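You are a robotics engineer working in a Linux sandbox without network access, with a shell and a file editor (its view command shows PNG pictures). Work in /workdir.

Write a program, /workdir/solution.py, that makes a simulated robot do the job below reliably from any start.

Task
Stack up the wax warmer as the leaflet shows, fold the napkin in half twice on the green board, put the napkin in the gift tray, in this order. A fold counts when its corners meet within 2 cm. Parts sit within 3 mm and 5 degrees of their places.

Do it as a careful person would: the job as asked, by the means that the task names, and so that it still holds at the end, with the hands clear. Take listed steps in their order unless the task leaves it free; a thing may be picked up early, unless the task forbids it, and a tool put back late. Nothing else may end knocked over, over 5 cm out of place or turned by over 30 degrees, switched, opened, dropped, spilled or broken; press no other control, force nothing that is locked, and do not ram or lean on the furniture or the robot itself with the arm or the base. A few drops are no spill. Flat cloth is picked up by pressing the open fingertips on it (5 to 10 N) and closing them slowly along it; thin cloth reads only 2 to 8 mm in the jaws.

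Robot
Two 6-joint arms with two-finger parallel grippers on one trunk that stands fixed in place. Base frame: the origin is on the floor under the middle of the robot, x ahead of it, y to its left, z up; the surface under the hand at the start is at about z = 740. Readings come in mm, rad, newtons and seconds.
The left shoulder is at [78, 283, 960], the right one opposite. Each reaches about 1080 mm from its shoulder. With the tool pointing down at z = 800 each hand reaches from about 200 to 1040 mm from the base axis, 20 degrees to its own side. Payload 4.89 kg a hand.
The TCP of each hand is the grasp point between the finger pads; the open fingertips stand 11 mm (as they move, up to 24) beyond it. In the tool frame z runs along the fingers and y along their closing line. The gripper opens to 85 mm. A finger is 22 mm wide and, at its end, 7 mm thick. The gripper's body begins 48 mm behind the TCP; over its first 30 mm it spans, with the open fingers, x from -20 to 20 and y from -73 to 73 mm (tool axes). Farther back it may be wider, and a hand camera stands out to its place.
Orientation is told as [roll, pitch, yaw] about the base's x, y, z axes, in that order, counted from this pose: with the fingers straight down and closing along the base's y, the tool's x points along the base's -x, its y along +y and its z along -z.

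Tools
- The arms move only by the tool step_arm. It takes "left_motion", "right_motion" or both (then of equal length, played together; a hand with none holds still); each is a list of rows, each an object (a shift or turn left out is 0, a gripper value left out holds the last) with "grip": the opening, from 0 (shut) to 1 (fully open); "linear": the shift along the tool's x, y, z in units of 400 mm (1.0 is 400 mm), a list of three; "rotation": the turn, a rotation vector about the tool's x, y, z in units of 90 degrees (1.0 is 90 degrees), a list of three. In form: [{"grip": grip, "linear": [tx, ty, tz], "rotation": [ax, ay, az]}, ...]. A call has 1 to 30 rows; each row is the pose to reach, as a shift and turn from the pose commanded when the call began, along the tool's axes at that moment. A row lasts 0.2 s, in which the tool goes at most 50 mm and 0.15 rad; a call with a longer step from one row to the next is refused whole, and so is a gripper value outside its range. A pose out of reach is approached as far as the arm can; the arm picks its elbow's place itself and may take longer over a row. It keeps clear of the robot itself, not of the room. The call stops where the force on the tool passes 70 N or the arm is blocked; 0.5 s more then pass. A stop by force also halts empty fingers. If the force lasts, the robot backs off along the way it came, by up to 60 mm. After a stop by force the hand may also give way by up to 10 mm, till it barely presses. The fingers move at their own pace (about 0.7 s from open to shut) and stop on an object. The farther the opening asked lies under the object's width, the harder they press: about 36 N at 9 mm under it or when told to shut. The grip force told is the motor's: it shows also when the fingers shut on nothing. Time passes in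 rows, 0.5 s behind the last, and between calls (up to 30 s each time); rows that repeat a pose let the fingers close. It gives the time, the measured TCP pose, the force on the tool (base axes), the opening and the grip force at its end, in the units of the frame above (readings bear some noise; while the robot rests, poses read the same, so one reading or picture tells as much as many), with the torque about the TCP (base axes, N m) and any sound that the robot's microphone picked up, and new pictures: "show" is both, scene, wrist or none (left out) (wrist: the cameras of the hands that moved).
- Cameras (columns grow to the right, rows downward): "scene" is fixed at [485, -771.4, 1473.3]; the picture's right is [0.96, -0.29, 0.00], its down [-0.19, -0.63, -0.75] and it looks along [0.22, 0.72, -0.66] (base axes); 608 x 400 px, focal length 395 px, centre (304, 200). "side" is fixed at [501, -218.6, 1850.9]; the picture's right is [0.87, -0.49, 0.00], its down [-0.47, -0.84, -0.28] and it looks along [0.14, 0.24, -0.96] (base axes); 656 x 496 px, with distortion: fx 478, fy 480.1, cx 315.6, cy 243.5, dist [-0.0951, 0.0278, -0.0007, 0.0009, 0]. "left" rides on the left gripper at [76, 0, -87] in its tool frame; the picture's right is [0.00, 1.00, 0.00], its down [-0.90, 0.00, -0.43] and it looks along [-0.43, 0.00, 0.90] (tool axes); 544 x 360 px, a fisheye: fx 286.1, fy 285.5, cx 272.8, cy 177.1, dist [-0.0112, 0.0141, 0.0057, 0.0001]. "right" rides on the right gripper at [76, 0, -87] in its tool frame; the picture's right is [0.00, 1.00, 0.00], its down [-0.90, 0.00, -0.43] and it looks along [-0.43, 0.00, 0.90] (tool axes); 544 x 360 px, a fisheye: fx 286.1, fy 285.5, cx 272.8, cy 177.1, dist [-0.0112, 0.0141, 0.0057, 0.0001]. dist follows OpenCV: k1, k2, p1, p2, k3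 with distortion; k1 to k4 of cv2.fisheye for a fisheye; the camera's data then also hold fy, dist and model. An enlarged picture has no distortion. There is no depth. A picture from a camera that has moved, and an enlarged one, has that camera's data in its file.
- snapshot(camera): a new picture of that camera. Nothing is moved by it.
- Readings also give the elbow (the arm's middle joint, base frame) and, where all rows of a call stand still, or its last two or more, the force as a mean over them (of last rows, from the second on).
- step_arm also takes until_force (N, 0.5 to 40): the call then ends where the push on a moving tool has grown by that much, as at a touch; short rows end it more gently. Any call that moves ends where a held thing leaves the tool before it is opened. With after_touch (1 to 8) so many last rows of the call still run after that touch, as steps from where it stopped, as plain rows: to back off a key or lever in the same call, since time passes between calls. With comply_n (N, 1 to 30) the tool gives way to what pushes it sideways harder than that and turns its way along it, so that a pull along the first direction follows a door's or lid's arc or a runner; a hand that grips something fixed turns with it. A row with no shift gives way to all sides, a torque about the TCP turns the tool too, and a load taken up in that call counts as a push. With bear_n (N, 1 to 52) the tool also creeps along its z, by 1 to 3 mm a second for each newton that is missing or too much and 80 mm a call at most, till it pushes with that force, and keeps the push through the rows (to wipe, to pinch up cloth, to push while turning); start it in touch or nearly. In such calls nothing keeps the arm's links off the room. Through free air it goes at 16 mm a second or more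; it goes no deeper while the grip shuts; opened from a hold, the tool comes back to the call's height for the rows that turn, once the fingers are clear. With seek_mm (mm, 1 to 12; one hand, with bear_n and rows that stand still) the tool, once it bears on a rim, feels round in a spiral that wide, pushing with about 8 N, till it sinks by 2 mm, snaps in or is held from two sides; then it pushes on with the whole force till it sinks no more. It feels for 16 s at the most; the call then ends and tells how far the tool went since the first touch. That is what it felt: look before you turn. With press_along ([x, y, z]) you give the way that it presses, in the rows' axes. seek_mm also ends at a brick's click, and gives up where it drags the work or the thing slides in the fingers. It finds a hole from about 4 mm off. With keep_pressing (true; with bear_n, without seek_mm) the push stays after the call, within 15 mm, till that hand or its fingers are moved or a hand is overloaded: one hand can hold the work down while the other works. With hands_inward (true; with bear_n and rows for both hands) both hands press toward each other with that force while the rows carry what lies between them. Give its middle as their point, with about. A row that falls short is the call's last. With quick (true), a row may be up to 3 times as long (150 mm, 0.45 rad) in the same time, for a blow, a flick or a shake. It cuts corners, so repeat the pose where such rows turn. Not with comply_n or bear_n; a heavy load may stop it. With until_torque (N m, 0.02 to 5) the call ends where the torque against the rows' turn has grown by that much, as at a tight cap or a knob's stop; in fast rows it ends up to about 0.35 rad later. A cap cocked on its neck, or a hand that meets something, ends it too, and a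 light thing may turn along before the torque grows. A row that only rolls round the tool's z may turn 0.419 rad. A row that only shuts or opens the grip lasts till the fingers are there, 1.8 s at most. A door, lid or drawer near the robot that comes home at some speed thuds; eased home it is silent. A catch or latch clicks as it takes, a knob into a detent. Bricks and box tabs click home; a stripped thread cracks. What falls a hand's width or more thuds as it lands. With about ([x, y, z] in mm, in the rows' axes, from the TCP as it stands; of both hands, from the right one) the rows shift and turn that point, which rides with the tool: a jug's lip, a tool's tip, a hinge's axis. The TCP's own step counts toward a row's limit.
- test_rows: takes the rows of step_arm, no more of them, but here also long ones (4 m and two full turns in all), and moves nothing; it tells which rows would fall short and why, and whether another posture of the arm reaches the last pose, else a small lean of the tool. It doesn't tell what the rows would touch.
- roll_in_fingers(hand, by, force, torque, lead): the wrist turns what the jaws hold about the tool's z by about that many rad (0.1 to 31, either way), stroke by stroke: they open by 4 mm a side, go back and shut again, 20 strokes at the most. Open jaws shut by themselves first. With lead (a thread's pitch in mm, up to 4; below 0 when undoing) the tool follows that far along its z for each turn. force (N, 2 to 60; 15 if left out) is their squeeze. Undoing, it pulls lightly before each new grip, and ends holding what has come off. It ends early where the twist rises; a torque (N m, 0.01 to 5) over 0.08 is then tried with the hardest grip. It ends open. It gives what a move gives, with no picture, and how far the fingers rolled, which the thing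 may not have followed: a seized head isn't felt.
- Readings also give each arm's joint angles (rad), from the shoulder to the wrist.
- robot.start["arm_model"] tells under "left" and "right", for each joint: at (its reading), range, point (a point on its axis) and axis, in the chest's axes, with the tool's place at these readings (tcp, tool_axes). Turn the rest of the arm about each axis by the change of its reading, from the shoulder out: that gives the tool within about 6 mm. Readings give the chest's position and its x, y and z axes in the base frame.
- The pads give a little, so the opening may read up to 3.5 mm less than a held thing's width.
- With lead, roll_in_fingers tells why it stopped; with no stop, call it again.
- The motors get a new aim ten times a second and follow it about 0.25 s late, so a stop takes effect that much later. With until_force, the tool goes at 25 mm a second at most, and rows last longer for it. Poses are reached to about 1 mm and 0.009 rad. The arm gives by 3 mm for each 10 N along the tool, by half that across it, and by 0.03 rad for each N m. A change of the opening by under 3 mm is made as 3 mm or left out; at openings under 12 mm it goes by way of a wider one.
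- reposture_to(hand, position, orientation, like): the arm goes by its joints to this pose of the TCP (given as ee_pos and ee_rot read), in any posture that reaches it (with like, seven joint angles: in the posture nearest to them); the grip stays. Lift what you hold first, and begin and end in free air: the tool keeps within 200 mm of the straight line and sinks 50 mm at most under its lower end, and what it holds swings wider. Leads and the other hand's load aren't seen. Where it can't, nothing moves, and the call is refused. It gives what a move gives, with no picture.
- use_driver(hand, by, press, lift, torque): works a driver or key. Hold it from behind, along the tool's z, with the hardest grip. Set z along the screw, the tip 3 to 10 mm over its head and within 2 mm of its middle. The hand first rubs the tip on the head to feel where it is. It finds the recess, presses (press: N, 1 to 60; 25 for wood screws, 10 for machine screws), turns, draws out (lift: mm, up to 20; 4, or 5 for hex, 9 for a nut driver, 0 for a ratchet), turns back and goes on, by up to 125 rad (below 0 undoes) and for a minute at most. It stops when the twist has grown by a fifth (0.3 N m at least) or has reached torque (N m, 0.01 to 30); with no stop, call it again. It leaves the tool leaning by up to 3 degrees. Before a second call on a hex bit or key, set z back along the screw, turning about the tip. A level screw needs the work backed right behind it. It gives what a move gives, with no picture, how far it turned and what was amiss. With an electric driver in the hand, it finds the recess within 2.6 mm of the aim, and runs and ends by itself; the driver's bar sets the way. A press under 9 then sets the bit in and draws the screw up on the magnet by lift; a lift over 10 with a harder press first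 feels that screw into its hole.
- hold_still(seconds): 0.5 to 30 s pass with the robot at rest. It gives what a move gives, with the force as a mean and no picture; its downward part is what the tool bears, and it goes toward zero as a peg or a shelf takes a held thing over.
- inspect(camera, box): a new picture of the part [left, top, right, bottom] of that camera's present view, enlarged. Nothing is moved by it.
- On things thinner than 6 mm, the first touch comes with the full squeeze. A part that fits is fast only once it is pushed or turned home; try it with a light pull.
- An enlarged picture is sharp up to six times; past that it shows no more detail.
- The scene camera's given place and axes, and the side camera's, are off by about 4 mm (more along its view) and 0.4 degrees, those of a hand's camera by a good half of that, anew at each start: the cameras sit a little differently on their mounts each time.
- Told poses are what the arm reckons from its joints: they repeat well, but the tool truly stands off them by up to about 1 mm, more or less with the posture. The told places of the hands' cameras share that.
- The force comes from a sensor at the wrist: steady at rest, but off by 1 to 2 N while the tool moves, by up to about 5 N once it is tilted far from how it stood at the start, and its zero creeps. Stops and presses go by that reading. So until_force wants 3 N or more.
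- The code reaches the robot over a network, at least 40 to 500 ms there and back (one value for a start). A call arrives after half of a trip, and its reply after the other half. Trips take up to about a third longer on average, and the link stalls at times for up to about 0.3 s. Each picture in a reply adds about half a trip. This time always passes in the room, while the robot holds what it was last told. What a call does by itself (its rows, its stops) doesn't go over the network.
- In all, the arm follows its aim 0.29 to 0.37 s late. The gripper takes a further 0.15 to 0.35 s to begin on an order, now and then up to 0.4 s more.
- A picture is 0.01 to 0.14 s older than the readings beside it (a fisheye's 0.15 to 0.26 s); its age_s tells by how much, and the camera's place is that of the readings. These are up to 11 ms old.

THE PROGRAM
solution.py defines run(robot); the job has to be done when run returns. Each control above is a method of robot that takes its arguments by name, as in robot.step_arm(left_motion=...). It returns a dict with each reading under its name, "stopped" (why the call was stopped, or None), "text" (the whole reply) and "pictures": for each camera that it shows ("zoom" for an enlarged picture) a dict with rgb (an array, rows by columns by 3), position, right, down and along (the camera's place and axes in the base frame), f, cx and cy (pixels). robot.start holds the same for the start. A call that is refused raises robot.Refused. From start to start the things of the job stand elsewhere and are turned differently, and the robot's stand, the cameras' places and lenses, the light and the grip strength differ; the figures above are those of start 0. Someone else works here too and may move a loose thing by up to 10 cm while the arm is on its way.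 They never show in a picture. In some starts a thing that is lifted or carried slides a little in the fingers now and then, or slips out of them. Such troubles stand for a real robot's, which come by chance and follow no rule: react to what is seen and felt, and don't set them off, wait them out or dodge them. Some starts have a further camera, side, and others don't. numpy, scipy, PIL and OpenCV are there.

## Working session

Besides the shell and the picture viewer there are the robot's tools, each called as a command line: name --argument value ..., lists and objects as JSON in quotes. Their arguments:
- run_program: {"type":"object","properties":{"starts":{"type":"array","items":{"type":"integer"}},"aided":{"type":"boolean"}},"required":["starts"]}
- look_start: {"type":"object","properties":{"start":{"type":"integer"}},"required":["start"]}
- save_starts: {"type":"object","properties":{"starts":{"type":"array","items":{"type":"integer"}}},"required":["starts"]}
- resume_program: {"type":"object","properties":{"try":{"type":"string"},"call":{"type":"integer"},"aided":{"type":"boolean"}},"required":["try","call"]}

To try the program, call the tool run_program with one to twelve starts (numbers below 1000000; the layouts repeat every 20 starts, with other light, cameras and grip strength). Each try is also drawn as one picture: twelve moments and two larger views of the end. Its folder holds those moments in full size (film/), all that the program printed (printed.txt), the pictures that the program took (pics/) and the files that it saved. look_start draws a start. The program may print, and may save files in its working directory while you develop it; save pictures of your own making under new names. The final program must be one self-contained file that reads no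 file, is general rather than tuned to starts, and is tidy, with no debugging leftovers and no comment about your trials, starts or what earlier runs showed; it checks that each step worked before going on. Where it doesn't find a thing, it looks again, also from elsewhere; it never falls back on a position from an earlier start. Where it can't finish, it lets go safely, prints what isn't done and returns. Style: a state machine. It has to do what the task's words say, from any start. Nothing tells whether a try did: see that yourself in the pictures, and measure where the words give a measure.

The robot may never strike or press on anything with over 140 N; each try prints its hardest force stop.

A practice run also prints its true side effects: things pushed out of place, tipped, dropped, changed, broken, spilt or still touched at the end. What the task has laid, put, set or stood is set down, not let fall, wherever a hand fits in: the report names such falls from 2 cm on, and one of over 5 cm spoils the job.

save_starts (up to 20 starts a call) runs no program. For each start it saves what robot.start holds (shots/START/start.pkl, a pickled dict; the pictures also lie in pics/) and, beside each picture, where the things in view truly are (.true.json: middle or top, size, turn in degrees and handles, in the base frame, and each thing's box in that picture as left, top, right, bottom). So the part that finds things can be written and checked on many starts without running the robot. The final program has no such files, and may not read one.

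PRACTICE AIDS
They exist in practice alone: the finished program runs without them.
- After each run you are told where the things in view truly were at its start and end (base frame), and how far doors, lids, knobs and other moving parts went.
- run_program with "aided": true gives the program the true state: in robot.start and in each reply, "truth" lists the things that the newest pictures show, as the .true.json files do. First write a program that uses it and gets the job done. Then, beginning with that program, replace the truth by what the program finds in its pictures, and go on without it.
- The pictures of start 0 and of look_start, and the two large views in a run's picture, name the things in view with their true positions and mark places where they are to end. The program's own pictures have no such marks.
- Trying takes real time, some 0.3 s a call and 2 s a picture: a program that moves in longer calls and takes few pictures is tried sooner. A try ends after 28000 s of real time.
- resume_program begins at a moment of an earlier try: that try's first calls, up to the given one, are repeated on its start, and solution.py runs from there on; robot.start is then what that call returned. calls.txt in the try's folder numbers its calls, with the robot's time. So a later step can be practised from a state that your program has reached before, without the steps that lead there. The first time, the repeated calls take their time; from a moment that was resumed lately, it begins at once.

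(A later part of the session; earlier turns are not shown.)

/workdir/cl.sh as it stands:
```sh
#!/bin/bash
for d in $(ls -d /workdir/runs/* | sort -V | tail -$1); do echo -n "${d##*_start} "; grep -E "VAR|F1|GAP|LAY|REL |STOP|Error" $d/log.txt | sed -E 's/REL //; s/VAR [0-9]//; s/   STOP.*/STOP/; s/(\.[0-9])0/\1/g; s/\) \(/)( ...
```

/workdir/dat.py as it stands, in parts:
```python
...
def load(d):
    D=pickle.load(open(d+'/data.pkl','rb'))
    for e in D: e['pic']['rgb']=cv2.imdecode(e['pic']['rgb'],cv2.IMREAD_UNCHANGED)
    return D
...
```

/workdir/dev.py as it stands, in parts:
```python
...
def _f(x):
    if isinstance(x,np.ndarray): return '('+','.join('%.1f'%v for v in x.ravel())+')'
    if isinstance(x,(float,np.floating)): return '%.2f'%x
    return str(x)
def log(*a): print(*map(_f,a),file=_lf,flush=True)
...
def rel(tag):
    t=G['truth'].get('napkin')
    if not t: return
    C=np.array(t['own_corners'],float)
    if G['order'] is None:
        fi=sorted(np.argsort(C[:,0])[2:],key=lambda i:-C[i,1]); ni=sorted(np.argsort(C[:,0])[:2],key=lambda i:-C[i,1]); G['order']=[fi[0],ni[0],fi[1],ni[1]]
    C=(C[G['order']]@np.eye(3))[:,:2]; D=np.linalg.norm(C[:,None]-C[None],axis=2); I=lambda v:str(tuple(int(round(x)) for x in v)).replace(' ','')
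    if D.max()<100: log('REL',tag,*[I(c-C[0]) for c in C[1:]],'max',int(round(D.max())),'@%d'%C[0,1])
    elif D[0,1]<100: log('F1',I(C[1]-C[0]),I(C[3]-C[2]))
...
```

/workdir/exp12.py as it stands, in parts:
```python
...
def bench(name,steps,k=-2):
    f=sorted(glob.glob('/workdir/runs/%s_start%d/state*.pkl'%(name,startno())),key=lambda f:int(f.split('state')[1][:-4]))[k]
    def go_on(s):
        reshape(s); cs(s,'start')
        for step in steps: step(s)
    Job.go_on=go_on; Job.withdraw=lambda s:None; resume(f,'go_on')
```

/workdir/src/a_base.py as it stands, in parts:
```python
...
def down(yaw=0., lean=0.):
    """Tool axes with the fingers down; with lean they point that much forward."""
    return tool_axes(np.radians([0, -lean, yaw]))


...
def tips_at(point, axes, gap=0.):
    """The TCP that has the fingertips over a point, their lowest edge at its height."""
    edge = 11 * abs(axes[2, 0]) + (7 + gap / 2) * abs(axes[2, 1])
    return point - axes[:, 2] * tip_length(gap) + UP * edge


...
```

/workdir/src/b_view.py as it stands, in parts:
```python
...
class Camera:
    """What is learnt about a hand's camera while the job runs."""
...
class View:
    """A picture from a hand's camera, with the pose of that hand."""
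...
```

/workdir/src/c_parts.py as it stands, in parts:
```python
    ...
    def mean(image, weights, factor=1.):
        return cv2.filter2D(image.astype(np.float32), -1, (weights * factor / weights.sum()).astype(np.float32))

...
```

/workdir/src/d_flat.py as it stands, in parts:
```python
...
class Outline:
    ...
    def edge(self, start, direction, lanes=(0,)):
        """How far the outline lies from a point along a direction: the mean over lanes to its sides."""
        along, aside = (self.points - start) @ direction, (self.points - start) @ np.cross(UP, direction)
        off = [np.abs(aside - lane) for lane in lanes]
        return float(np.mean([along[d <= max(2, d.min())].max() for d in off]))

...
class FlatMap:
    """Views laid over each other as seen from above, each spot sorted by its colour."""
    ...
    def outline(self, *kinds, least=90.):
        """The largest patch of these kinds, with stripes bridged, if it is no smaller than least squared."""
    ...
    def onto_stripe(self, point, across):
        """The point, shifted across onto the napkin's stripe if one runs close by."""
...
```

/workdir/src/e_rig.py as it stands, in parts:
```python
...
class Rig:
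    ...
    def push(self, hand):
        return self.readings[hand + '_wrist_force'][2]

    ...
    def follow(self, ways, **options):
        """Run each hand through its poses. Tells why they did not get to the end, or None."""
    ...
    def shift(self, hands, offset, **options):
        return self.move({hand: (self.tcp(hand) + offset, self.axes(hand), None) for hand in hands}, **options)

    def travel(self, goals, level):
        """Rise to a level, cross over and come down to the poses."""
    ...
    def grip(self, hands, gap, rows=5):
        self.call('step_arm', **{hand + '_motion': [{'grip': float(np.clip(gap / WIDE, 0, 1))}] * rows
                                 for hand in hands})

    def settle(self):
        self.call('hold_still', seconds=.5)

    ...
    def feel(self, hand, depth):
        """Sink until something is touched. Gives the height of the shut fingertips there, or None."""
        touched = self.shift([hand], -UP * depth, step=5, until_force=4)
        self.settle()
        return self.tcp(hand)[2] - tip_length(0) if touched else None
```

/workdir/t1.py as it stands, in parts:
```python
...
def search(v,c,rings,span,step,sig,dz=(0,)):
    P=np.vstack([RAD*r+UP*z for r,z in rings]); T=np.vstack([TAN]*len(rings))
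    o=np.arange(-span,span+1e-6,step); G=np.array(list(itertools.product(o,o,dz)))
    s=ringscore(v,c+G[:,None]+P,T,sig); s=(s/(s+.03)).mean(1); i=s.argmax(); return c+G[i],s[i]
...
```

run_program --starts '[1142,1144,1147,1149,1151,1153,1154,1155,1156,1157]' --aided true

```text
start 1142: the program ran to its end; ended at 386 s after 183 calls; force stops 0; side effects: none; picture: runs/091_start1142/film.png
truly, at the start (base frame, mm): warmer foot middle [743.0, 181.0, 750.0], turned 16.0 degrees; tealight cup middle [598.0, 156.0, 749.0], turned 165.0 degrees; tealight middle [848.0, 404.0, 756.0], turned -18.0 degrees; warmer sleeve middle [710.0, 287.0, 775.0], turned -91.0 degrees; copper collar middle [896.0, 222.0, 749.0], turned 101.0 degrees; melting dish middle [928.0, 312.0, 750.0], turned 38.0 degrees; wax tart middle [628.0, 260.0, 748.0], turned 148.0 degrees; pierced dome middle [624.0, 411.0, 760.0], turned 13.0 degrees; napkin middle [749.0, -82.0, 744.0], its own corners [[588.0, 46.0, 745.0], [619.0, -233.0, 745.0], [902.0, -206.0, 745.0], [870.0, 74.0, 745.0]], 100% lying open; green board top [760.0, -70.0, 744.0], turned -90.0 degrees; gift tray top [684.0, -377.0, 745.0], turned -92.0 degrees; gift tray middle [684.0, -377.0, 751.0], turned -92.0 degrees
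truly, at the end (base frame, mm): warmer foot middle [743.0, 181.0, 750.0], turned 16.0 degrees; tealight cup middle [598.0, 156.0, 749.0], turned 165.0 degrees; tealight middle [848.0, 404.0, 756.0], turned -18.0 degrees; warmer sleeve middle [710.0, 287.0, 775.0], turned -91.0 degrees; copper collar middle [896.0, 222.0, 749.0], turned 101.0 degrees; melting dish middle [928.0, 312.0, 750.0], turned 38.0 degrees; wax tart middle [628.0, 260.0, 748.0], turned 148.0 degrees; pierced dome middle [624.0, 411.0, 760.0], turned 13.0 degrees; napkin middle [690.0, -388.0, 748.0], its own corners [[616.0, -320.0, 746.0], [642.0, -306.0, 746.0], [651.0, -301.0, 746.0], [634.0, -315.0, 746.0]], 29% lying open; green board top [760.0, -70.0, 744.0], turned -90.0 degrees; gift tray top [685.0, -378.0, 745.0], turned -92.0 degrees; gift tray middle [685.0, -378.0, 751.0], turned -92.0 degrees; wax tablet middle [755.0, 670.0, 789.0], turned -82.0 degrees
Done: stack the wax warmer
Done: fold the napkin twice
Done: put the napkin in the gift tray

start 1144: the program ran to its end; ended at 477 s after 224 calls; force stops 0; side effects: none; picture: runs/091_start1144/film.png
truly, at the start (base frame, mm): warmer foot middle [710.0, 198.0, 750.0], turned -101.0 degrees; tealight cup middle [586.0, 279.0, 749.0], turned 157.0 degrees; tealight middle [853.0, 237.0, 756.0], turned 144.0 degrees; warmer sleeve middle [808.0, 434.0, 775.0], turned -10.0 degrees; copper collar middle [771.0, 308.0, 749.0], turned -12.0 degrees; melting dish middle [863.0, 341.0, 750.0], turned 36.0 degrees; wax tart middle [526.0, 217.0, 748.0], turned 88.0 degrees; pierced dome middle [598.0, 404.0, 760.0], turned 116.0 degrees; napkin middle [735.0, -79.0, 744.0], its own corners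 [[593.0, 70.0, 745.0], [585.0, -211.0, 745.0], [869.0, -223.0, 745.0], [876.0, 58.0, 745.0]], 100% lying open; green board top [710.0, -70.0, 744.0], turned -90.0 degrees; gift tray top [743.0, -371.0, 745.0], turned -91.0 degrees; wax tablet middle [705.0, 670.0, 789.0], turned -82.0 degrees; gift tray middle [743.0, -371.0, 751.0], turned -91.0 degrees; folded class t-shirt middle [752.0, 677.0, 771.0], turned -89.0 degrees; folded class t-shirt middle [744.0, 669.0, 750.0], turned -91.0 degrees
truly, at the end (base frame, mm): warmer foot middle [781.0, 179.0, 750.0], turned -100.0 degrees; tealight cup middle [586.0, 279.0, 749.0], turned 157.0 degrees; tealight middle [853.0, 237.0, 756.0], turned 144.0 degrees; warmer sleeve middle [808.0, 434.0, 775.0], turned -10.0 degrees; copper collar middle [771.0, 308.0, 749.0], turned -12.0 degrees; melting dish middle [863.0, 341.0, 750.0], turned 36.0 degrees; wax tart middle [526.0, 217.0, 748.0], turned 88.0 degrees; pierced dome middle [598.0, 404.0, 760.0], turned 116.0 degrees; napkin middle [747.0, -378.0, 749.0], its own corners [[697.0, -305.0, 749.0], [689.0, -293.0, 746.0], [694.0, -290.0, 746.0], [704.0, -306.0, 748.0]], 29% lying open; green board top [710.0, -70.0, 744.0], turned -90.0 degrees; gift tray top [743.0, -371.0, 745.0], turned -91.0 degrees; gift tray middle [743.0, -371.0, 751.0], turned -91.0 degrees; wax tablet middle [705.0, 670.0, 789.0], turned -82.0 degrees; folded class t-shirt middle [752.0, 677.0, 771.0], turned -89.0 degrees; folded class t-shirt middle [744.0, 669.0, 750.0], turned -91.0 degrees
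Done: stack the wax warmer
Done: fold the napkin twice
Done: put the napkin in the gift tray

start 1147: the program ran to its end; ended at 392 s after 223 calls; force stops 0; side effects: none; picture: runs/091_start1147/film.png
truly, at the start (base frame, mm): warmer foot middle [636.0, 286.0, 750.0], turned -152.0 degrees; tealight cup middle [746.0, 153.0, 749.0], turned -97.0 degrees; tealight middle [785.0, 236.0, 756.0], turned 50.0 degrees; warmer sleeve middle [760.0, 330.0, 775.0], turned -53.0 degrees; copper collar middle [746.0, 481.0, 749.0], turned 53.0 degrees; melting dish middle [876.0, 267.0, 750.0], turned 101.0 degrees; wax tart middle [632.0, 447.0, 748.0], turned -145.0 degrees; pierced dome middle [875.0, 364.0, 760.0], turned 10.0 degrees; napkin middle [780.0, -79.0, 744.0], its own corners [[626.0, 58.0, 745.0], [642.0, -222.0, 745.0], [925.0, -212.0, 745.0], [909.0, 69.0, 745.0]], 100% lying open; green board top [760.0, -70.0, 744.0], turned -90.0 degrees; gift tray top [787.0, -393.0, 745.0], turned -84.0 degrees; gift tray middle [787.0, -393.0, 751.0], turned -84.0 degrees
truly, at the end (base frame, mm): warmer foot middle [672.0, 368.0, 750.0], turned -152.0 degrees; tealight cup middle [746.0, 153.0, 749.0], turned -97.0 degrees; tealight middle [785.0, 236.0, 756.0], turned 50.0 degrees; warmer sleeve middle [760.0, 330.0, 775.0], turned -53.0 degrees; copper collar middle [746.0, 481.0, 749.0], turned 53.0 degrees; melting dish middle [876.0, 267.0, 750.0], turned 101.0 degrees; wax tart middle [632.0, 447.0, 748.0], turned -145.0 degrees; pierced dome middle [875.0, 364.0, 760.0], turned 10.0 degrees; napkin middle [794.0, -399.0, 749.0], its own corners [[740.0, -329.0, 749.0], [722.0, -323.0, 746.0], [745.0, -310.0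, 746.0], [753.0, -325.0, 748.0]], 30% lying open; green board top [760.0, -70.0, 744.0], turned -90.0 degrees; gift tray top [787.0, -393.0, 745.0], turned -84.0 degrees; gift tray middle [787.0, -393.0, 751.0], turned -84.0 degrees; wax tablet middle [755.0, 670.0, 789.0], turned -82.0 degrees
Done: stack the wax warmer
Done: fold the napkin twice
Done: put the napkin in the gift tray

start 1149: the program ran to its end; ended at 340 s after 186 calls; force stops 0; side effects: none; picture: runs/091_start1149/film.png
truly, at the start (base frame, mm): warmer foot middle [758.0, 332.0, 750.0], turned -146.0 degrees; tealight cup middle [597.0, 308.0, 749.0], turned -103.0 degrees; tealight middle [688.0, 456.0, 756.0], turned -16.0 degrees; warmer sleeve middle [623.0, 563.0, 775.0], turned -122.0 degrees; copper collar middle [879.0, 326.0, 749.0], turned 35.0 degrees; melting dish middle [920.0, 452.0, 750.0], turned -92.0 degrees; wax tart middle [628.0, 374.0, 748.0], turned 144.0 degrees; pierced dome middle [803.0, 498.0, 760.0], turned 72.0 degrees; napkin middle [762.0, 63.0, 744.0], its own corners [[623.0, 215.0, 745.0], [610.0, -66.0, 745.0], [893.0, -84.0, 745.0], [906.0, 198.0, 745.0]], 100% lying open; green board top [760.0, 80.0, 744.0], turned -90.0 degrees; gift tray top [696.0, -245.0, 745.0], turned -94.0 degrees; gift tray middle [696.0, -245.0, 751.0], turned -94.0 degrees
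truly, at the end (base frame, mm): warmer foot middle [758.0, 332.0, 750.0], turned -146.0 degrees; tealight cup middle [597.0, 308.0, 749.0], turned -103.0 degrees; tealight middle [688.0, 456.0, 756.0], turned -16.0 degrees; warmer sleeve middle [623.0, 563.0, 775.0], turned -122.0 degrees; copper collar middle [879.0, 326.0, 749.0], turned 35.0 degrees; melting dish middle [920.0, 452.0, 750.0], turned -92.0 degrees; wax tart middle [628.0, 374.0, 748.0], turned 144.0 degrees; pierced dome middle [803.0, 498.0, 760.0], turned 72.0 degrees; napkin middle [689.0, -247.0, 748.0], its own corners [[623.0, -172.0, 748.0], [628.0, -174.0, 746.0], [636.0, -171.0, 747.0], [631.0, -173.0, 748.0]], 28% lying open; green board top [760.0, 80.0, 744.0], turned -90.0 degrees; gift tray top [696.0, -245.0, 745.0], turned -94.0 degrees; gift tray middle [696.0, -245.0, 751.0], turned -94.0 degrees
Done: stack the wax warmer
Done: fold the napkin twice
Done: put the napkin in the gift tray

start 1151: the program ran to its end; ended at 382 s after 183 calls; force stops 0; side effects: none; picture: runs/091_start1151/film.png
truly, at the start (base frame, mm): warmer foot middle [735.0, 266.0, 750.0], turned 47.0 degrees; tealight cup middle [675.0, 430.0, 749.0], turned -20.0 degrees; tealight middle [937.0, 512.0, 756.0], turned 103.0 degrees; warmer sleeve middle [665.0, 515.0, 775.0], turned -119.0 degrees; copper collar middle [874.0, 277.0, 749.0], turned 70.0 degrees; melting dish middle [787.0, 411.0, 750.0], turned -56.0 degrees; wax tart middle [609.0, 394.0, 748.0], turned 169.0 degrees; pierced dome middle [900.0, 426.0, 760.0], turned -139.0 degrees; napkin middle [732.0, 6.0, 744.0], its own corners [[588.0, 154.0, 745.0], [584.0, -128.0, 745.0], [868.0, -137.0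, 745.0], [871.0, 145.0, 745.0]], 100% lying open; green board top [760.0, 30.0, 744.0], turned -90.0 degrees; gift tray top [743.0, -293.0, 745.0], turned -94.0 degrees; gift tray middle [743.0, -293.0, 751.0], turned -94.0 degrees
truly, at the end (base frame, mm): warmer foot middle [735.0, 266.0, 750.0], turned 47.0 degrees; tealight cup middle [675.0, 430.0, 749.0], turned -20.0 degrees; tealight middle [937.0, 512.0, 756.0], turned 103.0 degrees; warmer sleeve middle [665.0, 515.0, 775.0], turned -119.0 degrees; copper collar middle [874.0, 277.0, 749.0], turned 70.0 degrees; melting dish middle [787.0, 411.0, 750.0], turned -56.0 degrees; wax tart middle [609.0, 394.0, 748.0], turned 169.0 degrees; pierced dome middle [900.0, 426.0, 760.0], turned -139.0 degrees; napkin middle [755.0, -294.0, 749.0], its own corners [[711.0, -222.0, 749.0], [695.0, -209.0, 746.0], [722.0, -197.0, 746.0], [729.0, -212.0, 748.0]], 30% lying open; green board top [760.0, 30.0, 744.0], turned -90.0 degrees; gift tray top [743.0, -293.0, 745.0], turned -94.0 degrees; gift tray middle [743.0, -293.0, 751.0], turned -94.0 degrees
Done: stack the wax warmer
Done: fold the napkin twice
Done: put the napkin in the gift tray

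start 1153: the program ran to its end; ended at 382 s after 183 calls; force stops 0; side effects: none; picture: runs/091_start1153/film.png
truly, at the start (base frame, mm): warmer foot middle [763.0, 259.0, 750.0], turned -79.0 degrees; tealight cup middle [645.0, 275.0, 749.0], turned 24.0 degrees; tealight middle [970.0, 331.0, 756.0], turned 123.0 degrees; warmer sleeve middle [681.0, 406.0, 775.0], turned -102.0 degrees; copper collar middle [864.0, 216.0, 749.0], turned -91.0 degrees; melting dish middle [862.0, 313.0, 750.0], turned 92.0 degrees; wax tart middle [861.0, 447.0, 748.0], turned 42.0 degrees; pierced dome middle [955.0, 425.0, 760.0], turned 161.0 degrees; napkin middle [736.0, -41.0, 744.0], its own corners [[593.0, 108.0, 745.0], [587.0, -173.0, 745.0], [870.0, -185.0, 745.0], [876.0, 97.0, 745.0]], 100% lying open; green board top [760.0, -20.0, 744.0], turned -90.0 degrees; gift tray top [707.0, -343.0, 745.0], turned -87.0 degrees; gift tray middle [707.0, -343.0, 751.0], turned -87.0 degrees
truly, at the end (base frame, mm): warmer foot middle [763.0, 259.0, 750.0], turned -79.0 degrees; tealight cup middle [645.0, 275.0, 749.0], turned 24.0 degrees; tealight middle [970.0, 331.0, 756.0], turned 123.0 degrees; warmer sleeve middle [681.0, 406.0, 775.0], turned -102.0 degrees; copper collar middle [864.0, 216.0, 749.0], turned -91.0 degrees; melting dish middle [862.0, 313.0, 750.0], turned 92.0 degrees; wax tart middle [861.0, 447.0, 748.0], turned 42.0 degrees; pierced dome middle [955.0, 425.0, 760.0], turned 161.0 degrees; napkin middle [710.0, -347.0, 749.0], its own corners [[649.0, -278.0, 749.0], [637.0, -282.0, 746.0], [640.0, -279.0, 747.0], [654.0, -276.0, 748.0]], 28% lying open; green board top [760.0, -20.0, 744.0], turned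 -90.0 degrees; gift tray top [707.0, -343.0, 745.0], turned -87.0 degrees; gift tray middle [707.0, -343.0, 751.0], turned -87.0 degrees
Done: stack the wax warmer
Done: fold the napkin twice
Done: put the napkin in the gift tray

start 1154: the program ran to its end; ended at 351 s after 182 calls; force stops 0; side effects: none; picture: runs/091_start1154/film.png
truly, at the start (base frame, mm): warmer foot middle [737.0, 162.0, 750.0], turned 81.0 degrees; tealight cup middle [613.0, 452.0, 749.0], turned 75.0 degrees; tealight middle [766.0, 309.0, 756.0], turned 24.0 degrees; warmer sleeve middle [699.0, 422.0, 775.0], turned 98.0 degrees; copper collar middle [596.0, 174.0, 749.0], turned -145.0 degrees; melting dish middle [835.0, 428.0, 750.0], turned 110.0 degrees; wax tart middle [662.0, 325.0, 748.0], turned -92.0 degrees; pierced dome middle [852.0, 287.0, 760.0], turned -63.0 degrees; napkin middle [694.0, -66.0, 744.0], its own corners [[545.0, 76.0, 745.0], [551.0, -205.0, 745.0], [835.0, -203.0, 745.0], [828.0, 78.0, 745.0]], 100% lying open; green board top [710.0, -70.0, 744.0], turned -90.0 degrees; gift tray top [761.0, -380.0, 745.0], turned -94.0 degrees; gift tray middle [761.0, -380.0, 751.0], turned -94.0 degrees; wax tablet middle [705.0, 670.0, 789.0], turned -82.0 degrees
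truly, at the end (base frame, mm): warmer foot middle [737.0, 162.0, 750.0], turned 81.0 degrees; tealight cup middle [613.0, 452.0, 749.0], turned 75.0 degrees; tealight middle [766.0, 309.0, 756.0], turned 24.0 degrees; warmer sleeve middle [699.0, 422.0, 775.0], turned 98.0 degrees; copper collar middle [596.0, 174.0, 749.0], turned -145.0 degrees; melting dish middle [835.0, 428.0, 750.0], turned 110.0 degrees; wax tart middle [662.0, 325.0, 748.0], turned -92.0 degrees; pierced dome middle [852.0, 287.0, 760.0], turned -63.0 degrees; napkin middle [766.0, -394.0, 749.0], its own corners [[733.0, -315.0, 749.0], [713.0, -307.0, 746.0], [726.0, -298.0, 746.0], [742.0, -312.0, 748.0]], 29% lying open; green board top [710.0, -70.0, 744.0], turned -90.0 degrees; gift tray top [761.0, -380.0, 745.0], turned -94.0 degrees; wax tablet middle [705.0, 670.0, 789.0], turned -82.0 degrees; gift tray middle [761.0, -380.0, 751.0], turned -94.0 degrees; folded class t-shirt middle [752.0, 677.0, 771.0], turned -89.0 degrees; folded class t-shirt middle [744.0, 669.0, 750.0], turned -91.0 degrees
Done: stack the wax warmer
Done: fold the napkin twice
Done: put the napkin in the gift tray

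start 1155: the program ran to its end; ended at 342 s after 184 calls; force stops 0; side effects: none; picture: runs/091_start1155/film.png
truly, at the start (base frame, mm): warmer foot middle [762.0, 337.0, 750.0], turned -64.0 degrees; tealight cup middle [757.0, 457.0, 749.0], turned 173.0 degrees; tealight middle [641.0, 515.0, 756.0], turned 71.0 degrees; warmer sleeve middle [583.0, 337.0, 775.0], turned -1.0 degrees; copper collar middle [877.0, 292.0, 749.0], turned 94.0 degrees; melting dish middle [615.0, 250.0, 750.0], turned -174.0 degrees; wax tart middle [644.0, 441.0, 748.0], turned -14.0 degrees; pierced dome middle [841.0, 555.0, 760.0], turned -71.0 degrees; napkin middle [764.0, 6.0, 744.0], its own corners [[629.0, 162.0, 745.0], [608.0, -119.0, 745.0], [891.0, -144.0, 745.0], [911.0, 136.0, 745.0]], 100% lying open; green board top [760.0, 30.0, 744.0], turned -90.0 degrees; gift tray top [770.0, -272.0, 745.0], turned -87.0 degrees; gift tray middle [770.0, -272.0, 751.0], turned -87.0 degrees
truly, at the end (base frame, mm): warmer foot middle [762.0, 337.0, 750.0], turned -64.0 degrees; tealight cup middle [757.0, 457.0, 749.0], turned 173.0 degrees; tealight middle [641.0, 515.0, 756.0], turned 71.0 degrees; warmer sleeve middle [583.0, 337.0, 775.0], turned -1.0 degrees; copper collar middle [877.0, 292.0, 749.0], turned 94.0 degrees; melting dish middle [615.0, 250.0, 750.0], turned -174.0 degrees; wax tart middle [644.0, 441.0, 748.0], turned -14.0 degrees; pierced dome middle [841.0, 555.0, 760.0], turned -71.0 degrees; napkin middle [771.0, -282.0, 749.0], its own corners [[716.0, -216.0, 749.0], [706.0, -202.0, 746.0], [712.0, -197.0, 746.0], [721.0, -212.0, 749.0]], 29% lying open; green board top [760.0, 30.0, 744.0], turned -90.0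 degrees; gift tray top [770.0, -272.0, 745.0], turned -87.0 degrees; gift tray middle [770.0, -272.0, 751.0], turned -87.0 degrees
Done: stack the wax warmer
Done: fold the napkin twice
Done: put the napkin in the gift tray

start 1156: the program ran to its end; ended at 357 s after 183 calls; force stops 0; side effects: none; picture: runs/091_start1156/film.png
truly, at the start (base frame, mm): warmer foot middle [668.0, 347.0, 750.0], turned -86.0 degrees; tealight cup middle [579.0, 318.0, 749.0], turned 88.0 degrees; tealight middle [921.0, 334.0, 756.0], turned -96.0 degrees; warmer sleeve middle [734.0, 468.0, 775.0], turned -57.0 degrees; copper collar middle [832.0, 344.0, 749.0], turned -3.0 degrees; melting dish middle [836.0, 455.0, 750.0], turned -35.0 degrees; wax tart middle [626.0, 496.0, 748.0], turned -145.0 degrees; pierced dome middle [692.0, 604.0, 760.0], turned 0.0 degrees; napkin middle [702.0, 68.0, 744.0], its own corners [[565.0, 222.0, 745.0], [548.0, -59.0, 745.0], [831.0, -81.0, 745.0], [848.0, 200.0, 745.0]], 100% lying open; green board top [710.0, 80.0, 744.0], turned -90.0 degrees; gift tray top [674.0, -230.0, 745.0], turned -86.0 degrees; gift tray middle [674.0, -230.0, 751.0], turned -86.0 degrees
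truly, at the end (base frame, mm): warmer foot middle [668.0, 347.0, 750.0], turned -86.0 degrees; tealight cup middle [579.0, 318.0, 749.0], turned 88.0 degrees; tealight middle [921.0, 334.0, 756.0], turned -96.0 degrees; warmer sleeve middle [734.0, 468.0, 775.0], turned -57.0 degrees; copper collar middle [832.0, 344.0, 749.0], turned -3.0 degrees; melting dish middle [836.0, 455.0, 750.0], turned -35.0 degrees; wax tart middle [626.0, 496.0, 748.0], turned -145.0 degrees; pierced dome middle [692.0, 604.0, 760.0], turned 0.0 degrees; napkin middle [679.0, -229.0, 748.0], its own corners [[610.0, -158.0, 747.0], [615.0, -158.0, 746.0], [624.0, -154.0, 746.0], [616.0, -161.0, 747.0]], 28% lying open; green board top [710.0, 80.0, 744.0], turned -90.0 degrees; gift tray top [674.0, -230.0, 745.0], turned -86.0 degrees; gift tray middle [674.0, -230.0, 751.0], turned -86.0 degrees
Done: stack the wax warmer
Done: fold the napkin twice
Done: put the napkin in the gift tray

start 1157: the program ran to its end; ended at 344 s after 182 calls; force stops 0; side effects: none; picture: runs/091_start1157/film.png
truly, at the start (base frame, mm): warmer foot middle [834.0, 193.0, 750.0], turned -96.0 degrees; tealight cup middle [598.0, 283.0, 749.0], turned 113.0 degrees; tealight middle [724.0, 201.0, 756.0], turned -142.0 degrees; warmer sleeve middle [611.0, 173.0, 775.0], turned 175.0 degrees; copper collar middle [962.0, 352.0, 749.0], turned -81.0 degrees; melting dish middle [794.0, 298.0, 750.0], turned -67.0 degrees; wax tart middle [789.0, 382.0, 748.0], turned 87.0 degrees; pierced dome middle [702.0, 450.0, 760.0], turned -52.0 degrees; napkin middle [769.0, -88.0, 744.0], its own corners [[640.0, 73.0, 745.0], [609.0, -206.0, 745.0], [890.0, -242.0,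 745.0], [921.0, 38.0, 745.0]], 100% lying open; green board top [760.0, -70.0, 744.0], turned -90.0 degrees; gift tray top [686.0, -404.0, 745.0], turned -90.0 degrees; gift tray middle [686.0, -404.0, 751.0], turned -90.0 degrees
truly, at the end (base frame, mm): warmer foot middle [834.0, 193.0, 750.0], turned -96.0 degrees; tealight cup middle [598.0, 283.0, 749.0], turned 113.0 degrees; tealight middle [724.0, 201.0, 756.0], turned -142.0 degrees; warmer sleeve middle [611.0, 173.0, 775.0], turned 175.0 degrees; copper collar middle [962.0, 352.0, 749.0], turned -81.0 degrees; melting dish middle [794.0, 298.0, 750.0], turned -67.0 degrees; wax tart middle [789.0, 382.0, 748.0], turned 87.0 degrees; pierced dome middle [702.0, 450.0, 760.0], turned -52.0 degrees; napkin middle [696.0, -412.0, 748.0], its own corners [[633.0, -335.0, 748.0], [635.0, -346.0, 746.0], [636.0, -340.0, 746.0], [643.0, -331.0, 747.0]], 27% lying open; green board top [760.0, -70.0, 744.0], turned -90.0 degrees; gift tray top [686.0, -404.0, 745.0], turned -90.0 degrees; gift tray middle [686.0, -404.0, 751.0], turned -90.0 degrees; wax tablet middle [755.0, 670.0, 789.0], turned -82.0 degrees
Done: stack the wax warmer
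Done: fold the napkin twice
Done: put the napkin in the gift tray
```

```bash
cd /workdir; bash cl.sh 10 260
```

```text
1142 g2.0 2.0|F1 (-4,3)(0,4)|g4.8 4.8|(-11,-1)(9,-3)(0,-13)=20|(-10,-2)(5,0)(-4,-8)=15|g3.6|x (-21,-11)(7,5)(-2,-4)=32|T(-18,-5)(17,14)(8,9)=40|T(-18,-5)(17,14)(8,9)=40|
1144 g2.0 2.0|F1 (-8,3)(1,3)|g4.0 4.8|(-12,1)(6,-5)(1,-13)=19|(-7,3)(-10,4)(-16,-2)=16|g2.4|x (-8,3)(-10,4)(-16,-2)=16|T(-7,1)(-10,16)(-15,13)=20|T(-7,1)(-10,16)(-15,13)=20|
1147 g2.1 2.1|F1 (-4,3)(0,4)|g5.2 5.2|(-8,0)(2,-5)(-9,-16)=18|(-3,0)(-10,1)(-24,-9)=26|g2.1|x (-6,-2)(-10,1)(-24,-9)=26|T(-13,-4)(-8,15)(-31,2)=31|T(-13,-4)(-8,15)(-31,2)=31|
1149 g2.1 5.7|F1 (-7,2)(0,2)|g4.4 3.6|(-13,-2)(7,0)(-2,-12)=20|(-10,-1)(5,0)(-5,-10)=15|g11.2|x (-10,-1)(5,0)(-5,-10)=15|T(-8,1)(5,2)(-3,-1)=13|T(-8,1)(5,2)(-3,-1)=13|
1151 g1.9 1.9|F1 (-4,2)(-1,3)|g1.7 5.3|(-8,0)(15,-5)(0,-19)=24|(-6,-2)(1,1)(-21,-13)=26|g1.7|x (-6,-2)(1,1)(-21,-14)=27|T(-18,-10)(-7,15)(-34,3)=34|T(-18,-10)(-7,15)(-34,3)=34|
1153 g2.1 2.1|F1 (-9,2)(-2,2)|g2.1 12.0|(-6,3)(5,-20)(12,-43)=49|(0,2)(-11,-12)(-6,-35)=37|g2.1|x (-3,2)(-12,-13)(-7,-36)=38|T(-5,-2)(-14,-3)(-17,-6)=18|T(-5,-2)(-14,-3)(-17,-6)=18|
1154 g4.4 5.2|F1 (-7,2)(1,3)|g4.0 3.2|(-7,-1)(0,-9)(-10,-21)=23|(-5,-2)(-12,-1)(-23,-12)=26|g2.0|x (-5,-3)(-11,-1)(-22,-12)=25|T(-9,-3)(-16,14)(-29,5)=29|T(-9,-3)(-16,14)(-29,5)=29|
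1155 g1.9 1.9|F1 (-4,2)(-1,2)|g4.8 5.3|(-9,-2)(3,-9)(-1,-17)=17|(-3,0)(-11,-1)(-17,-7)=18|g1.9|x (-4,0)(-9,-1)(-16,-7)=17|T(-5,-4)(-9,15)(-15,10)=19|T(-5,-4)(-9,15)(-15,10)=19|
1156 g2.0 2.0|F1 (-6,2)(0,3)|g4.4 5.2|(-9,0)(9,-2)(0,-12)=18|(-8,0)(5,1)(-5,-8)=13|g10.4|x (-8,1)(5,2)(-4,-7)=13|T(-6,3)(8,7)(-1,3)=15|T(-6,3)(8,7)(-1,3)=15|
1157 g2.0 2.0|F1 (-6,3)(-1,2)|g3.6 11.2|(-10,1)(3,-18)(2,-26)=30|(-5,4)(-6,-16)(-8,-24)=28|g2.4|x (-5,3)(-5,-16)(-7,-24)=27|T(-10,-4)(-7,-9)(-8,-15)=17|T(-10,-4)(-7,-9)(-8,-15)=17|
```

```bash
cd /workdir; for d in runs/091_* runs/042_*; do echo -n "${d##*_start} "; grep "outline napkin" $d/log.txt | sed -n '2,4p' | awk '{printf "%s %s %s | ", $3,$4,$5}' | sed -E 's/\.[0-9]([,)])/\1/g; s/,74[0-9]\)/)/g'; grep -c SHORT $d/log.txt; done; cat t23.py | head -20
```

```text
1142 (675,-85) (149,291) 0.00 | (691,-75) (151,145) -0.47 | (695,-79) (148,146) -3.58 | 1
1144 (624,-84) (150,290) 0.00 | (748,-66) (152,145) 0.85 | (755,-80) (153,148) -6.77 | 0
1147 (670,-83) (149,292) 0.00 | (790,-88) (149,145) -0.85 | (805,-101) (164,148) -6.34 | 1
1149 (676,65) (149,291) -0.22 | (691,60) (152,145) 1.30 | (693,57) (147,145) -1.42 | 0
1151 (674,16) (148,291) 0.47 | (747,9) (152,145) -0.89 | (753,-5) (154,149) -11.50 | 0
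1153 (673,-37) (147,290) 0.00 | (710,-39) (146,144) -3.06 | (714,-59) (151,144) -14.90 | 0
1154 (619,-77) (149,289) -1.29 | (761,-77) (148,144) 0.00 | (777,-94) (162,148) -5.87 | 0
1155 (671,18) (148,290) -0.21 | (762,28) (147,144) -1.36 | (771,14) (154,146) -7.07 | 0
1156 (628,66) (149,291) 0.00 | (677,77) (150,144) -0.44 | (680,72) (147,145) -3.66 | 0
1157 (672,-86) (148,291) -0.42 | (694,-96) (151,141) -1.11 | (699,-107) (146,142) -10.27 | 1
1000 (624,-84) (148,290) 0.23 | (713,-82) (151,145) 0.00 | (719,-88) (147,145) -4.40 | 0
1001 (627,65) (149,290) -0.83 | (675,67) (149,146) 0.00 | (682,61) (151,147) -5.46 | 0
1003 (627,65) (149,291) 0.46 | (719,69) (149,144) 0.97 | (723,63) (147,145) -1.88 | 2
1005 (579,-134) (150,290) 0.00 | (610,-125) (155,145) 1.42 | (613,-130) (149,145) -2.39 | 0
1006 (628,17) (149,291) 0.00 | (685,20) (150,145) 0.00 | (690,13) (147,146) -4.47 | 0
1008 (623,64) (148,290) -0.21 | (733,67) (151,145) -0.88 | (735,60) (154,146) -3.09 | 0
1010 (574,-34) (148,292) 0.43 | (582,-16) (151,145) 0.00 | (586,-22) (148,145) -5.40 | 0
1012 (625,64) (149,291) 0.00 | (739,71) (147,146) 0.00 | (740,64) (149,145) -4.80 | 0
import glob,pickle,sys
exec(''.join(open(f).read() for f in sorted(glob.glob('/workdir/src/*.py'))))
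rows=[]
for d in sorted(glob.glob('runs/%s*'%sys.argv[1])):
    D=pickle.load(open(d+'/data.pkl','rb')); E=[e for e in D if e['tag'].startswith(('see_napkin','check_tray'))][2::2]; ims=[]
    for e in (E[:4]+E[-1:]):
        c=Camera(); c.mount,c.table_colour=e['cam']; P=dict(e['pic']); P['rgb']=cv2.imdecode(P['rgb'],1); v=View(P,*e['pose'],e['gap'],c)
        g=plane(at(e['truth']['napkin']['centre'],747),110,110,1.1)
        ims.append(v.sample(v.picture['rgb'],v.project(g))[::-1,::-1,::-1].copy())
    cv2.putText(ims[0],d[-4:],(5,15),0,.5,(0,255,255)); rows.append(np.vstack((ims+[0*ims[0]]*5)[:5]))
cv2.imwrite('view/q.png',np.hstack(rows))
```

```bash
cd /workdir; python3 t23.py 091; python3 -c "
import cv2; im=cv2.imread('/workdir/view/q.png'); print(im.shape); im=im[201:804]; cv2.imwrite('/workdir/view/q.png',cv2.resize(im,None,fx=.8,fy=.8,interpolation=cv2.INTER_AREA))"; grep -h SHORT runs/091_*/log.txt
```

```text
(1005, 2010, 3)
   SHORT left (740.7,38.2,911.5) (741.4,37.5,934.7)
   SHORT left (738.8,39.6,912.5) (740.0,39.2,934.8)
   SHORT left (739.5,37.4,911.1) (740.6,36.4,933.8)
```

View /workdir/view/q.png

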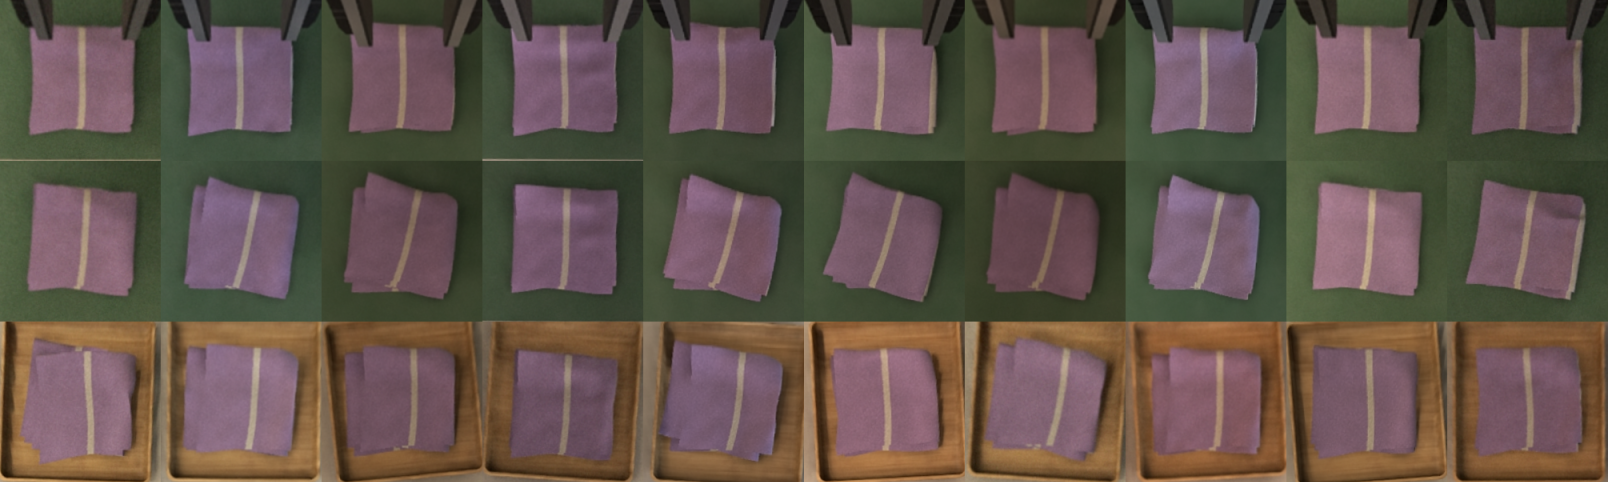

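```bash
cd /workdir; for d in runs/091_* runs/042_*; do echo -n "${d##*_start} "; grep -m1 "outline board" $d/log.txt | awk '{printf "%s ", $4}'; python3 - $d <<'E'
import sys,pickle
D=pickle.load(open(sys.argv[1]+'/data.pkl','rb'))
L=open(sys.argv[1]+'/log.txt').read().split('\n')
i=[k for k,l in enumerate(L) if l.startswith('smooth_on_board')][0]
j=[k for k,l in enumerate(L) if k>i and l.startswith('see_napkin')][0]
print(L[i][16:],L[j][11:],[l[:30] for l in L[i+1:j]])
E
done; ls runs/091_start1147/film | head -20; sed -n '/^1[5-7][0-9] /p' runs/091_start1147/calls.txt | tr '\n' ';'
```

```text
1142 (760.0,-72.0,743.7) #0 t225 c110 #3 t262 c123 []
1144 (711.0,-71.0,743.9) #0 t311 c151 #3 t348 c164 []
1147 (759.0,-70.0,743.8) #0 t254 c150 #3 t287 c163 []
1149 (762.2,77.7,744.7) #0 t208 c113 #3 t239 c126 []
1151 (760.0,29.0,744.0) #0 t222 c110 #3 t256 c123 []
1153 (759.0,-23.0,744.2) #0 t222 c110 #3 t257 c123 []
1154 (709.0,-67.0,742.9) #0 t208 c109 #3 t241 c122 []
1155 (758.0,31.0,743.9) #0 t198 c111 #3 t230 c124 []
1156 (713.0,79.0,744.4) #0 t211 c110 #3 t244 c123 []
1157 (759.0,-73.0,742.8) #0 t203 c109 #3 t235 c122 []
1000 (711.0,-71.0,744.5) #0 t211 c110 #0 t242 c123 []
1001 (710.0,78.0,743.4) #0 t255 c149 #0 t287 c162 []
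1003 (711.0,78.0,744.0) #0 t219 c111 #0 t254 c124 []
1005 (664.0,-121.0,744.1) #0 t205 c111 #0 t237 c124 []
1006 (712.0,29.0,744.3) #0 t211 c110 #0 t242 c123 []
1008 (710.0,78.0,743.8) #0 t206 c110 #0 t239 c123 []
1010 (638.0,-19.0,743.6) #0 t210 c124 #0 t242 c137 []
1012 (710.0,79.0,744.0) #0 t204 c110 #0 t238 c123 []
00_0s.png
01_24s.png
02_43s.png
03_66s.png
04_93s.png
05_111s.png
06_140s.png
07_166s.png
08_211s.png
09_269s.png
10_315s.png
11_392s.png
150 254.6 s snapshot;151 258.7 s step_arm;152 262.0 s step_arm;153 263.4 s step_arm;154 265.1 s step_arm;155 268.6 s step_arm;156 270.4 s step_arm;157 271.9 s step_arm;158 275.7 s step_arm;159 277.4 s step_arm;160 278.7 s step_arm;161 282.3 s step_arm;162 284.0 s step_arm;163 286.8 s step_arm;164 288.4 s step_arm;165 291.7 s step_arm;166 295.8 s step_arm;167 296.9 s hold_still;168 297.0 s snapshot;169 298.1 s step_arm;170 299.2 s hold_still;171 299.3 s snapshot;172 303.7 s step_arm;173 306.0 s step_arm;174 307.1 s hold_still;175 307.2 s snapshot;176 308.4 s step_arm;177 309.5 s hold_still;178 309.6 s snapshot;179 312.0 s step_arm;
```

```bash
cd /workdir; ls runs/091_start1147/state* runs/091_start1156/state* | tr '\n' ' '; cat > exp14.py <<'E'
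def feel_board(s):
    rig=s.rig; out=[]
    for x in (s.board[0]-120,s.board[0],s.board[0]+70):
        p=at((x,s.board[1]-165),s.board[2])
        rig.travel({'right':(tips_at(p+UP*8,down()),down(),0)},s.table+70); rig.settle()
        z=rig.feel('right',16); out.append((int(x),round(z-s.board[2],2),round(rig.push('right'),1))); rig.shift(['right'],UP*40)
    log('LAY feel',*out)
def strokes(s,S=None,dz=2):
    rig,napkin=s.rig,s.shape; axes=down(napkin.yaw); floor=s.board[2]
    meeting = at(napkin.centre + napkin.ahead * napkin.edge(napkin.centre, napkin.ahead, (-40, -30)) - napkin.left * napkin.edge(napkin.centre, -napkin.left, (30, 40)), floor)
    rig.travel({'right': (tips_at(meeting + UP * 110, axes), axes, 0)}, s.safe_level)
    for stroke in S or s.STROKES:
        start, end = (meeting + napkin.ahead * x + napkin.left * y for x, y in stroke)
        way = np.linspace(start + UP * 35, end + UP * dz, 12)
        rig.go({'right': (tips_at(way[0], axes), axes, 0)}, dwell=1); f0=rig.push('right')
        rig.follow({'right': [(tips_at(point, axes), axes, None) for point in (*way, way[-1], way[-1])]})
        e=rig.tcp('right')-tips_at(way[-1],axes); f=rig.push('right')-f0
        rig.shift(['right'], UP * 45, step=9); cs(s,'e%s F%.1f'%(_f(e),f))
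    rig.grip(['right'], WIDE)
E
cat > solution.py <<'E'
import glob,sys
exec(''.join(open(f).read() for f in sorted(glob.glob('/workdir/src/*.py'))))
exec(open('/workdir/dev.py').read())
for _e in (12,14): exec(open('/workdir/exp%d.py'%_e).read())
bench('091',[feel_board,strokes],2)
E
```

```text
runs/091_start1147/state116.pkl runs/091_start1147/state143.pkl runs/091_start1147/state163.pkl runs/091_start1147/state192.pkl runs/091_start1147/state212.pkl runs/091_start1147/state94.pkl runs/091_start1156/state103.pkl runs/091_start1156/state123.pkl runs/091_start1156/state152.pkl runs/091_start1156/state172.pkl runs/091_start1156/state54.pkl runs/091_start1156/state76.pkl 
```

resume_program --try "091_start1147" --call 150 --aided true

```text
start 1147: the program ran to its end; ended at 315 s after 44 calls; force stops 0; side effects: none; picture: runs/092_start1147/film.png
truly, at the start (base frame, mm): warmer foot middle [636.0, 286.0, 750.0], turned -152.0 degrees; tealight cup middle [746.0, 153.0, 749.0], turned -97.0 degrees; tealight middle [785.0, 236.0, 756.0], turned 50.0 degrees; warmer sleeve middle [760.0, 330.0, 775.0], turned -53.0 degrees; copper collar middle [746.0, 481.0, 749.0], turned 53.0 degrees; melting dish middle [876.0, 267.0, 750.0], turned 101.0 degrees; wax tart middle [632.0, 447.0, 748.0], turned -145.0 degrees; pierced dome middle [875.0, 364.0, 760.0], turned 10.0 degrees; napkin middle [780.0, -79.0, 744.0], its own corners [[626.0, 58.0, 745.0], [642.0, -222.0, 745.0], [925.0, -212.0, 745.0], [909.0, 69.0, 745.0]], 100% lying open; green board top [760.0, -70.0, 744.0], turned -90.0 degrees; gift tray top [787.0, -393.0, 745.0], turned -84.0 degrees; gift tray middle [787.0, -393.0, 751.0], turned -84.0 degrees
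truly, at the end (base frame, mm): warmer foot middle [672.0, 368.0, 750.0], turned -152.0 degrees; tealight cup middle [746.0, 153.0, 749.0], turned -97.0 degrees; tealight middle [785.0, 236.0, 756.0], turned 50.0 degrees; warmer sleeve middle [760.0, 330.0, 775.0], turned -53.0 degrees; copper collar middle [746.0, 481.0, 749.0], turned 53.0 degrees; melting dish middle [876.0, 267.0, 750.0], turned 101.0 degrees; wax tart middle [632.0, 447.0, 748.0], turned -145.0 degrees; pierced dome middle [875.0, 364.0, 760.0], turned 10.0 degrees; napkin middle [801.0, -105.0, 748.0], its own corners [[754.0, -24.0, 748.0], [734.0, -34.0, 745.0], [748.0, -24.0, 745.0], [758.0, -24.0, 747.0]], 28% lying open; green board top [760.0, -70.0, 744.0], turned -90.0 degrees; gift tray top [787.0, -393.0, 745.0], turned -84.0 degrees; gift tray middle [787.0, -393.0, 751.0], turned -84.0 degrees; wax tablet middle [755.0, 670.0, 789.0], turned -82.0 degrees
Done: stack the wax warmer
NOT DONE: fold the napkin twice
NOT DONE: put the napkin in the gift tray
```

```bash
cd /workdir; bash cl.sh 1 700
```

```text
1147 LAY start (-8,0)(2,-5)(-9,-16)=18|LAY feel (639, np.float64(0.3), -0.1)(759, np.float64(0.1), -0.3)(829, np.float64(0.1), -0.2)|LAY e(-0.5,-0.2,1.6) F2.7 (-5,4)(0,-6)(-12,-17)=22|LAY e(-0.2,0.0,-0.1) F0.4 (-4,0)(-7,-2)(-20,-14)=24|LAY e(-0.2,0.7,0.4) F2.9 (-4,0)(-10,0)(-24,-10)=26|
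```

```bash
cd /workdir; cat > t24.py <<'E'
import glob,pickle,sys,re
exec(''.join(open(f).read() for f in sorted(glob.glob('/workdir/src/*.py'))))
for d in sum([sorted(glob.glob('runs/%s_*'%a)) for a in sys.argv[1:]],[]):
    D=pickle.load(open(d+'/data.pkl','rb')); E=[e for e in D if e['tag'].startswith('see_napkin')]
    L=open(d+'/log.txt').read()
    E=[e for e in E if np.ptp(np.array(e['truth']['napkin']['own_corners'])[:,0])<100 and np.ptp(np.array(e['truth']['napkin']['own_corners'])[:,1])>200][-2:]
    V=[]
    for e in E:
        c=Camera(); c.mount,c.table_colour=e['cam']; P=dict(e['pic']); P['rgb']=cv2.imdecode(P['rgb'],1); V.append(View(P,*e['pose'],e['gap'],c))
    t=E[0]['truth']['napkin']; C=np.array(t['own_corners'],float)
    z=float(re.search(r'outline board napkin \([-\d.]+,[-\d.]+,([\d.]+)',L).group(1))
    flat=FlatMap(V,at(t['centre'],z+2),260); s=flat.outline('napkin'); out=[]
    for end in (1,-1):
        o=s.ahead*end; p0=s.centre+o*(s.size[0]/2-20); p=flat.onto_stripe(p0,s.left); out.append((p-C.mean(0))@s.left); out.append((p-p0)@s.left)
    near=p-s.ahead*(s.edge(p,-s.ahead,(-20,20))-19)
    print(d[-4:],'far %.1f(%.1f) near %.1f(%.1f)'%tuple(out),'inset N %.1f F %.1f'%((near-C[:2].mean(0))@s.ahead,(near-C[2:].mean(0))@s.ahead),re.findall(r'GAP (.*)',L)[1],re.findall(r'REL see (.*?) max',L)[0])
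E
python3 t24.py 042 091
```

```text
1000 far -9.8(-4.2) near -5.3(0.2) inset N 14.0 F 11.0 2.40 2.70 (-11,-2) (8,-4) (-2,-15)
1001 far -9.3(-4.3) near -5.8(-0.8) inset N 14.6 F 11.5 2.50 6.50 (-12,-4) (10,-3) (-6,-23)
1003 far -9.0(-3.4) near -5.1(0.5) inset N 15.4 F 13.0 2.30 2.30 (-11,-2) (7,-5) (-2,-15)
1005 far -10.0(-5.0) near -6.0(-1.0) inset N 15.0 F 11.0 5.20 6.80 (-11,-1) (9,-2) (4,-9)
1006 far -9.0(-4.5) near -4.5(0.0) inset N 15.0 F 12.0 2.30 4.30 (-10,-1) (9,-3) (-2,-14)
1008 far -8.8(-3.3) near -6.2(-0.7) inset N 14.0 F 9.5 3.50 11.70 (-9,0) (-8,-19) (-13,-27)
1010 far -7.9(-3.9) near -3.1(0.9) inset N 14.0 F 9.5 5.20 5.50 (-9,-1) (10,-3) (0,-14)
1012 far -7.8(-3.5) near -3.8(0.5) inset N 14.0 F 12.0 2.00 5.00 (-12,0) (-1,-12) (-10,-18)
1142 far -9.8(-4.5) near -5.8(-0.5) inset N 14.0 F 12.0 4.80 4.80 (-11,-1) (9,-3) (0,-13)
1144 far -8.5(-5.0) near -4.5(-1.0) inset N 13.0 F 9.5 4.00 4.80 (-12,1) (6,-5) (1,-13)
1147 far -8.8(-5.0) near -3.2(0.5) inset N 12.0 F 10.0 5.20 5.20 (-8,0) (2,-5) (-9,-16)
1149 far -8.5(-4.3) near -5.0(-0.7) inset N 15.5 F 12.0 4.40 3.60 (-13,-2) (7,0) (-2,-12)
1151 far -9.3(-4.4) near -4.9(-0.0) inset N 13.4 F 11.0 1.70 5.30 (-8,0) (15,-5) (0,-19)
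1153 far -9.5(-3.0) near -7.5(-1.0) inset N 15.5 F 10.0 2.10 12.00 (-6,3) (5,-20) (12,-43)
1154 far -6.6(-4.9) near -3.1(-1.4) inset N 12.1 F 9.0 4.00 3.20 (-7,-1) (0,-9) (-10,-21)
1155 far -8.0(-4.3) near -3.5(0.3) inset N 12.5 F 10.0 4.80 5.30 (-9,-2) (3,-9) (-1,-17)
1156 far -8.2(-4.5) near -3.8(0.0) inset N 15.0 F 12.0 4.40 5.20 (-9,0) (9,-2) (0,-12)
1157 far -10.8(-4.6) near -7.2(-0.9) inset N 13.6 F 10.0 3.60 11.20 (-10,1) (3,-18) (2,-26)
```

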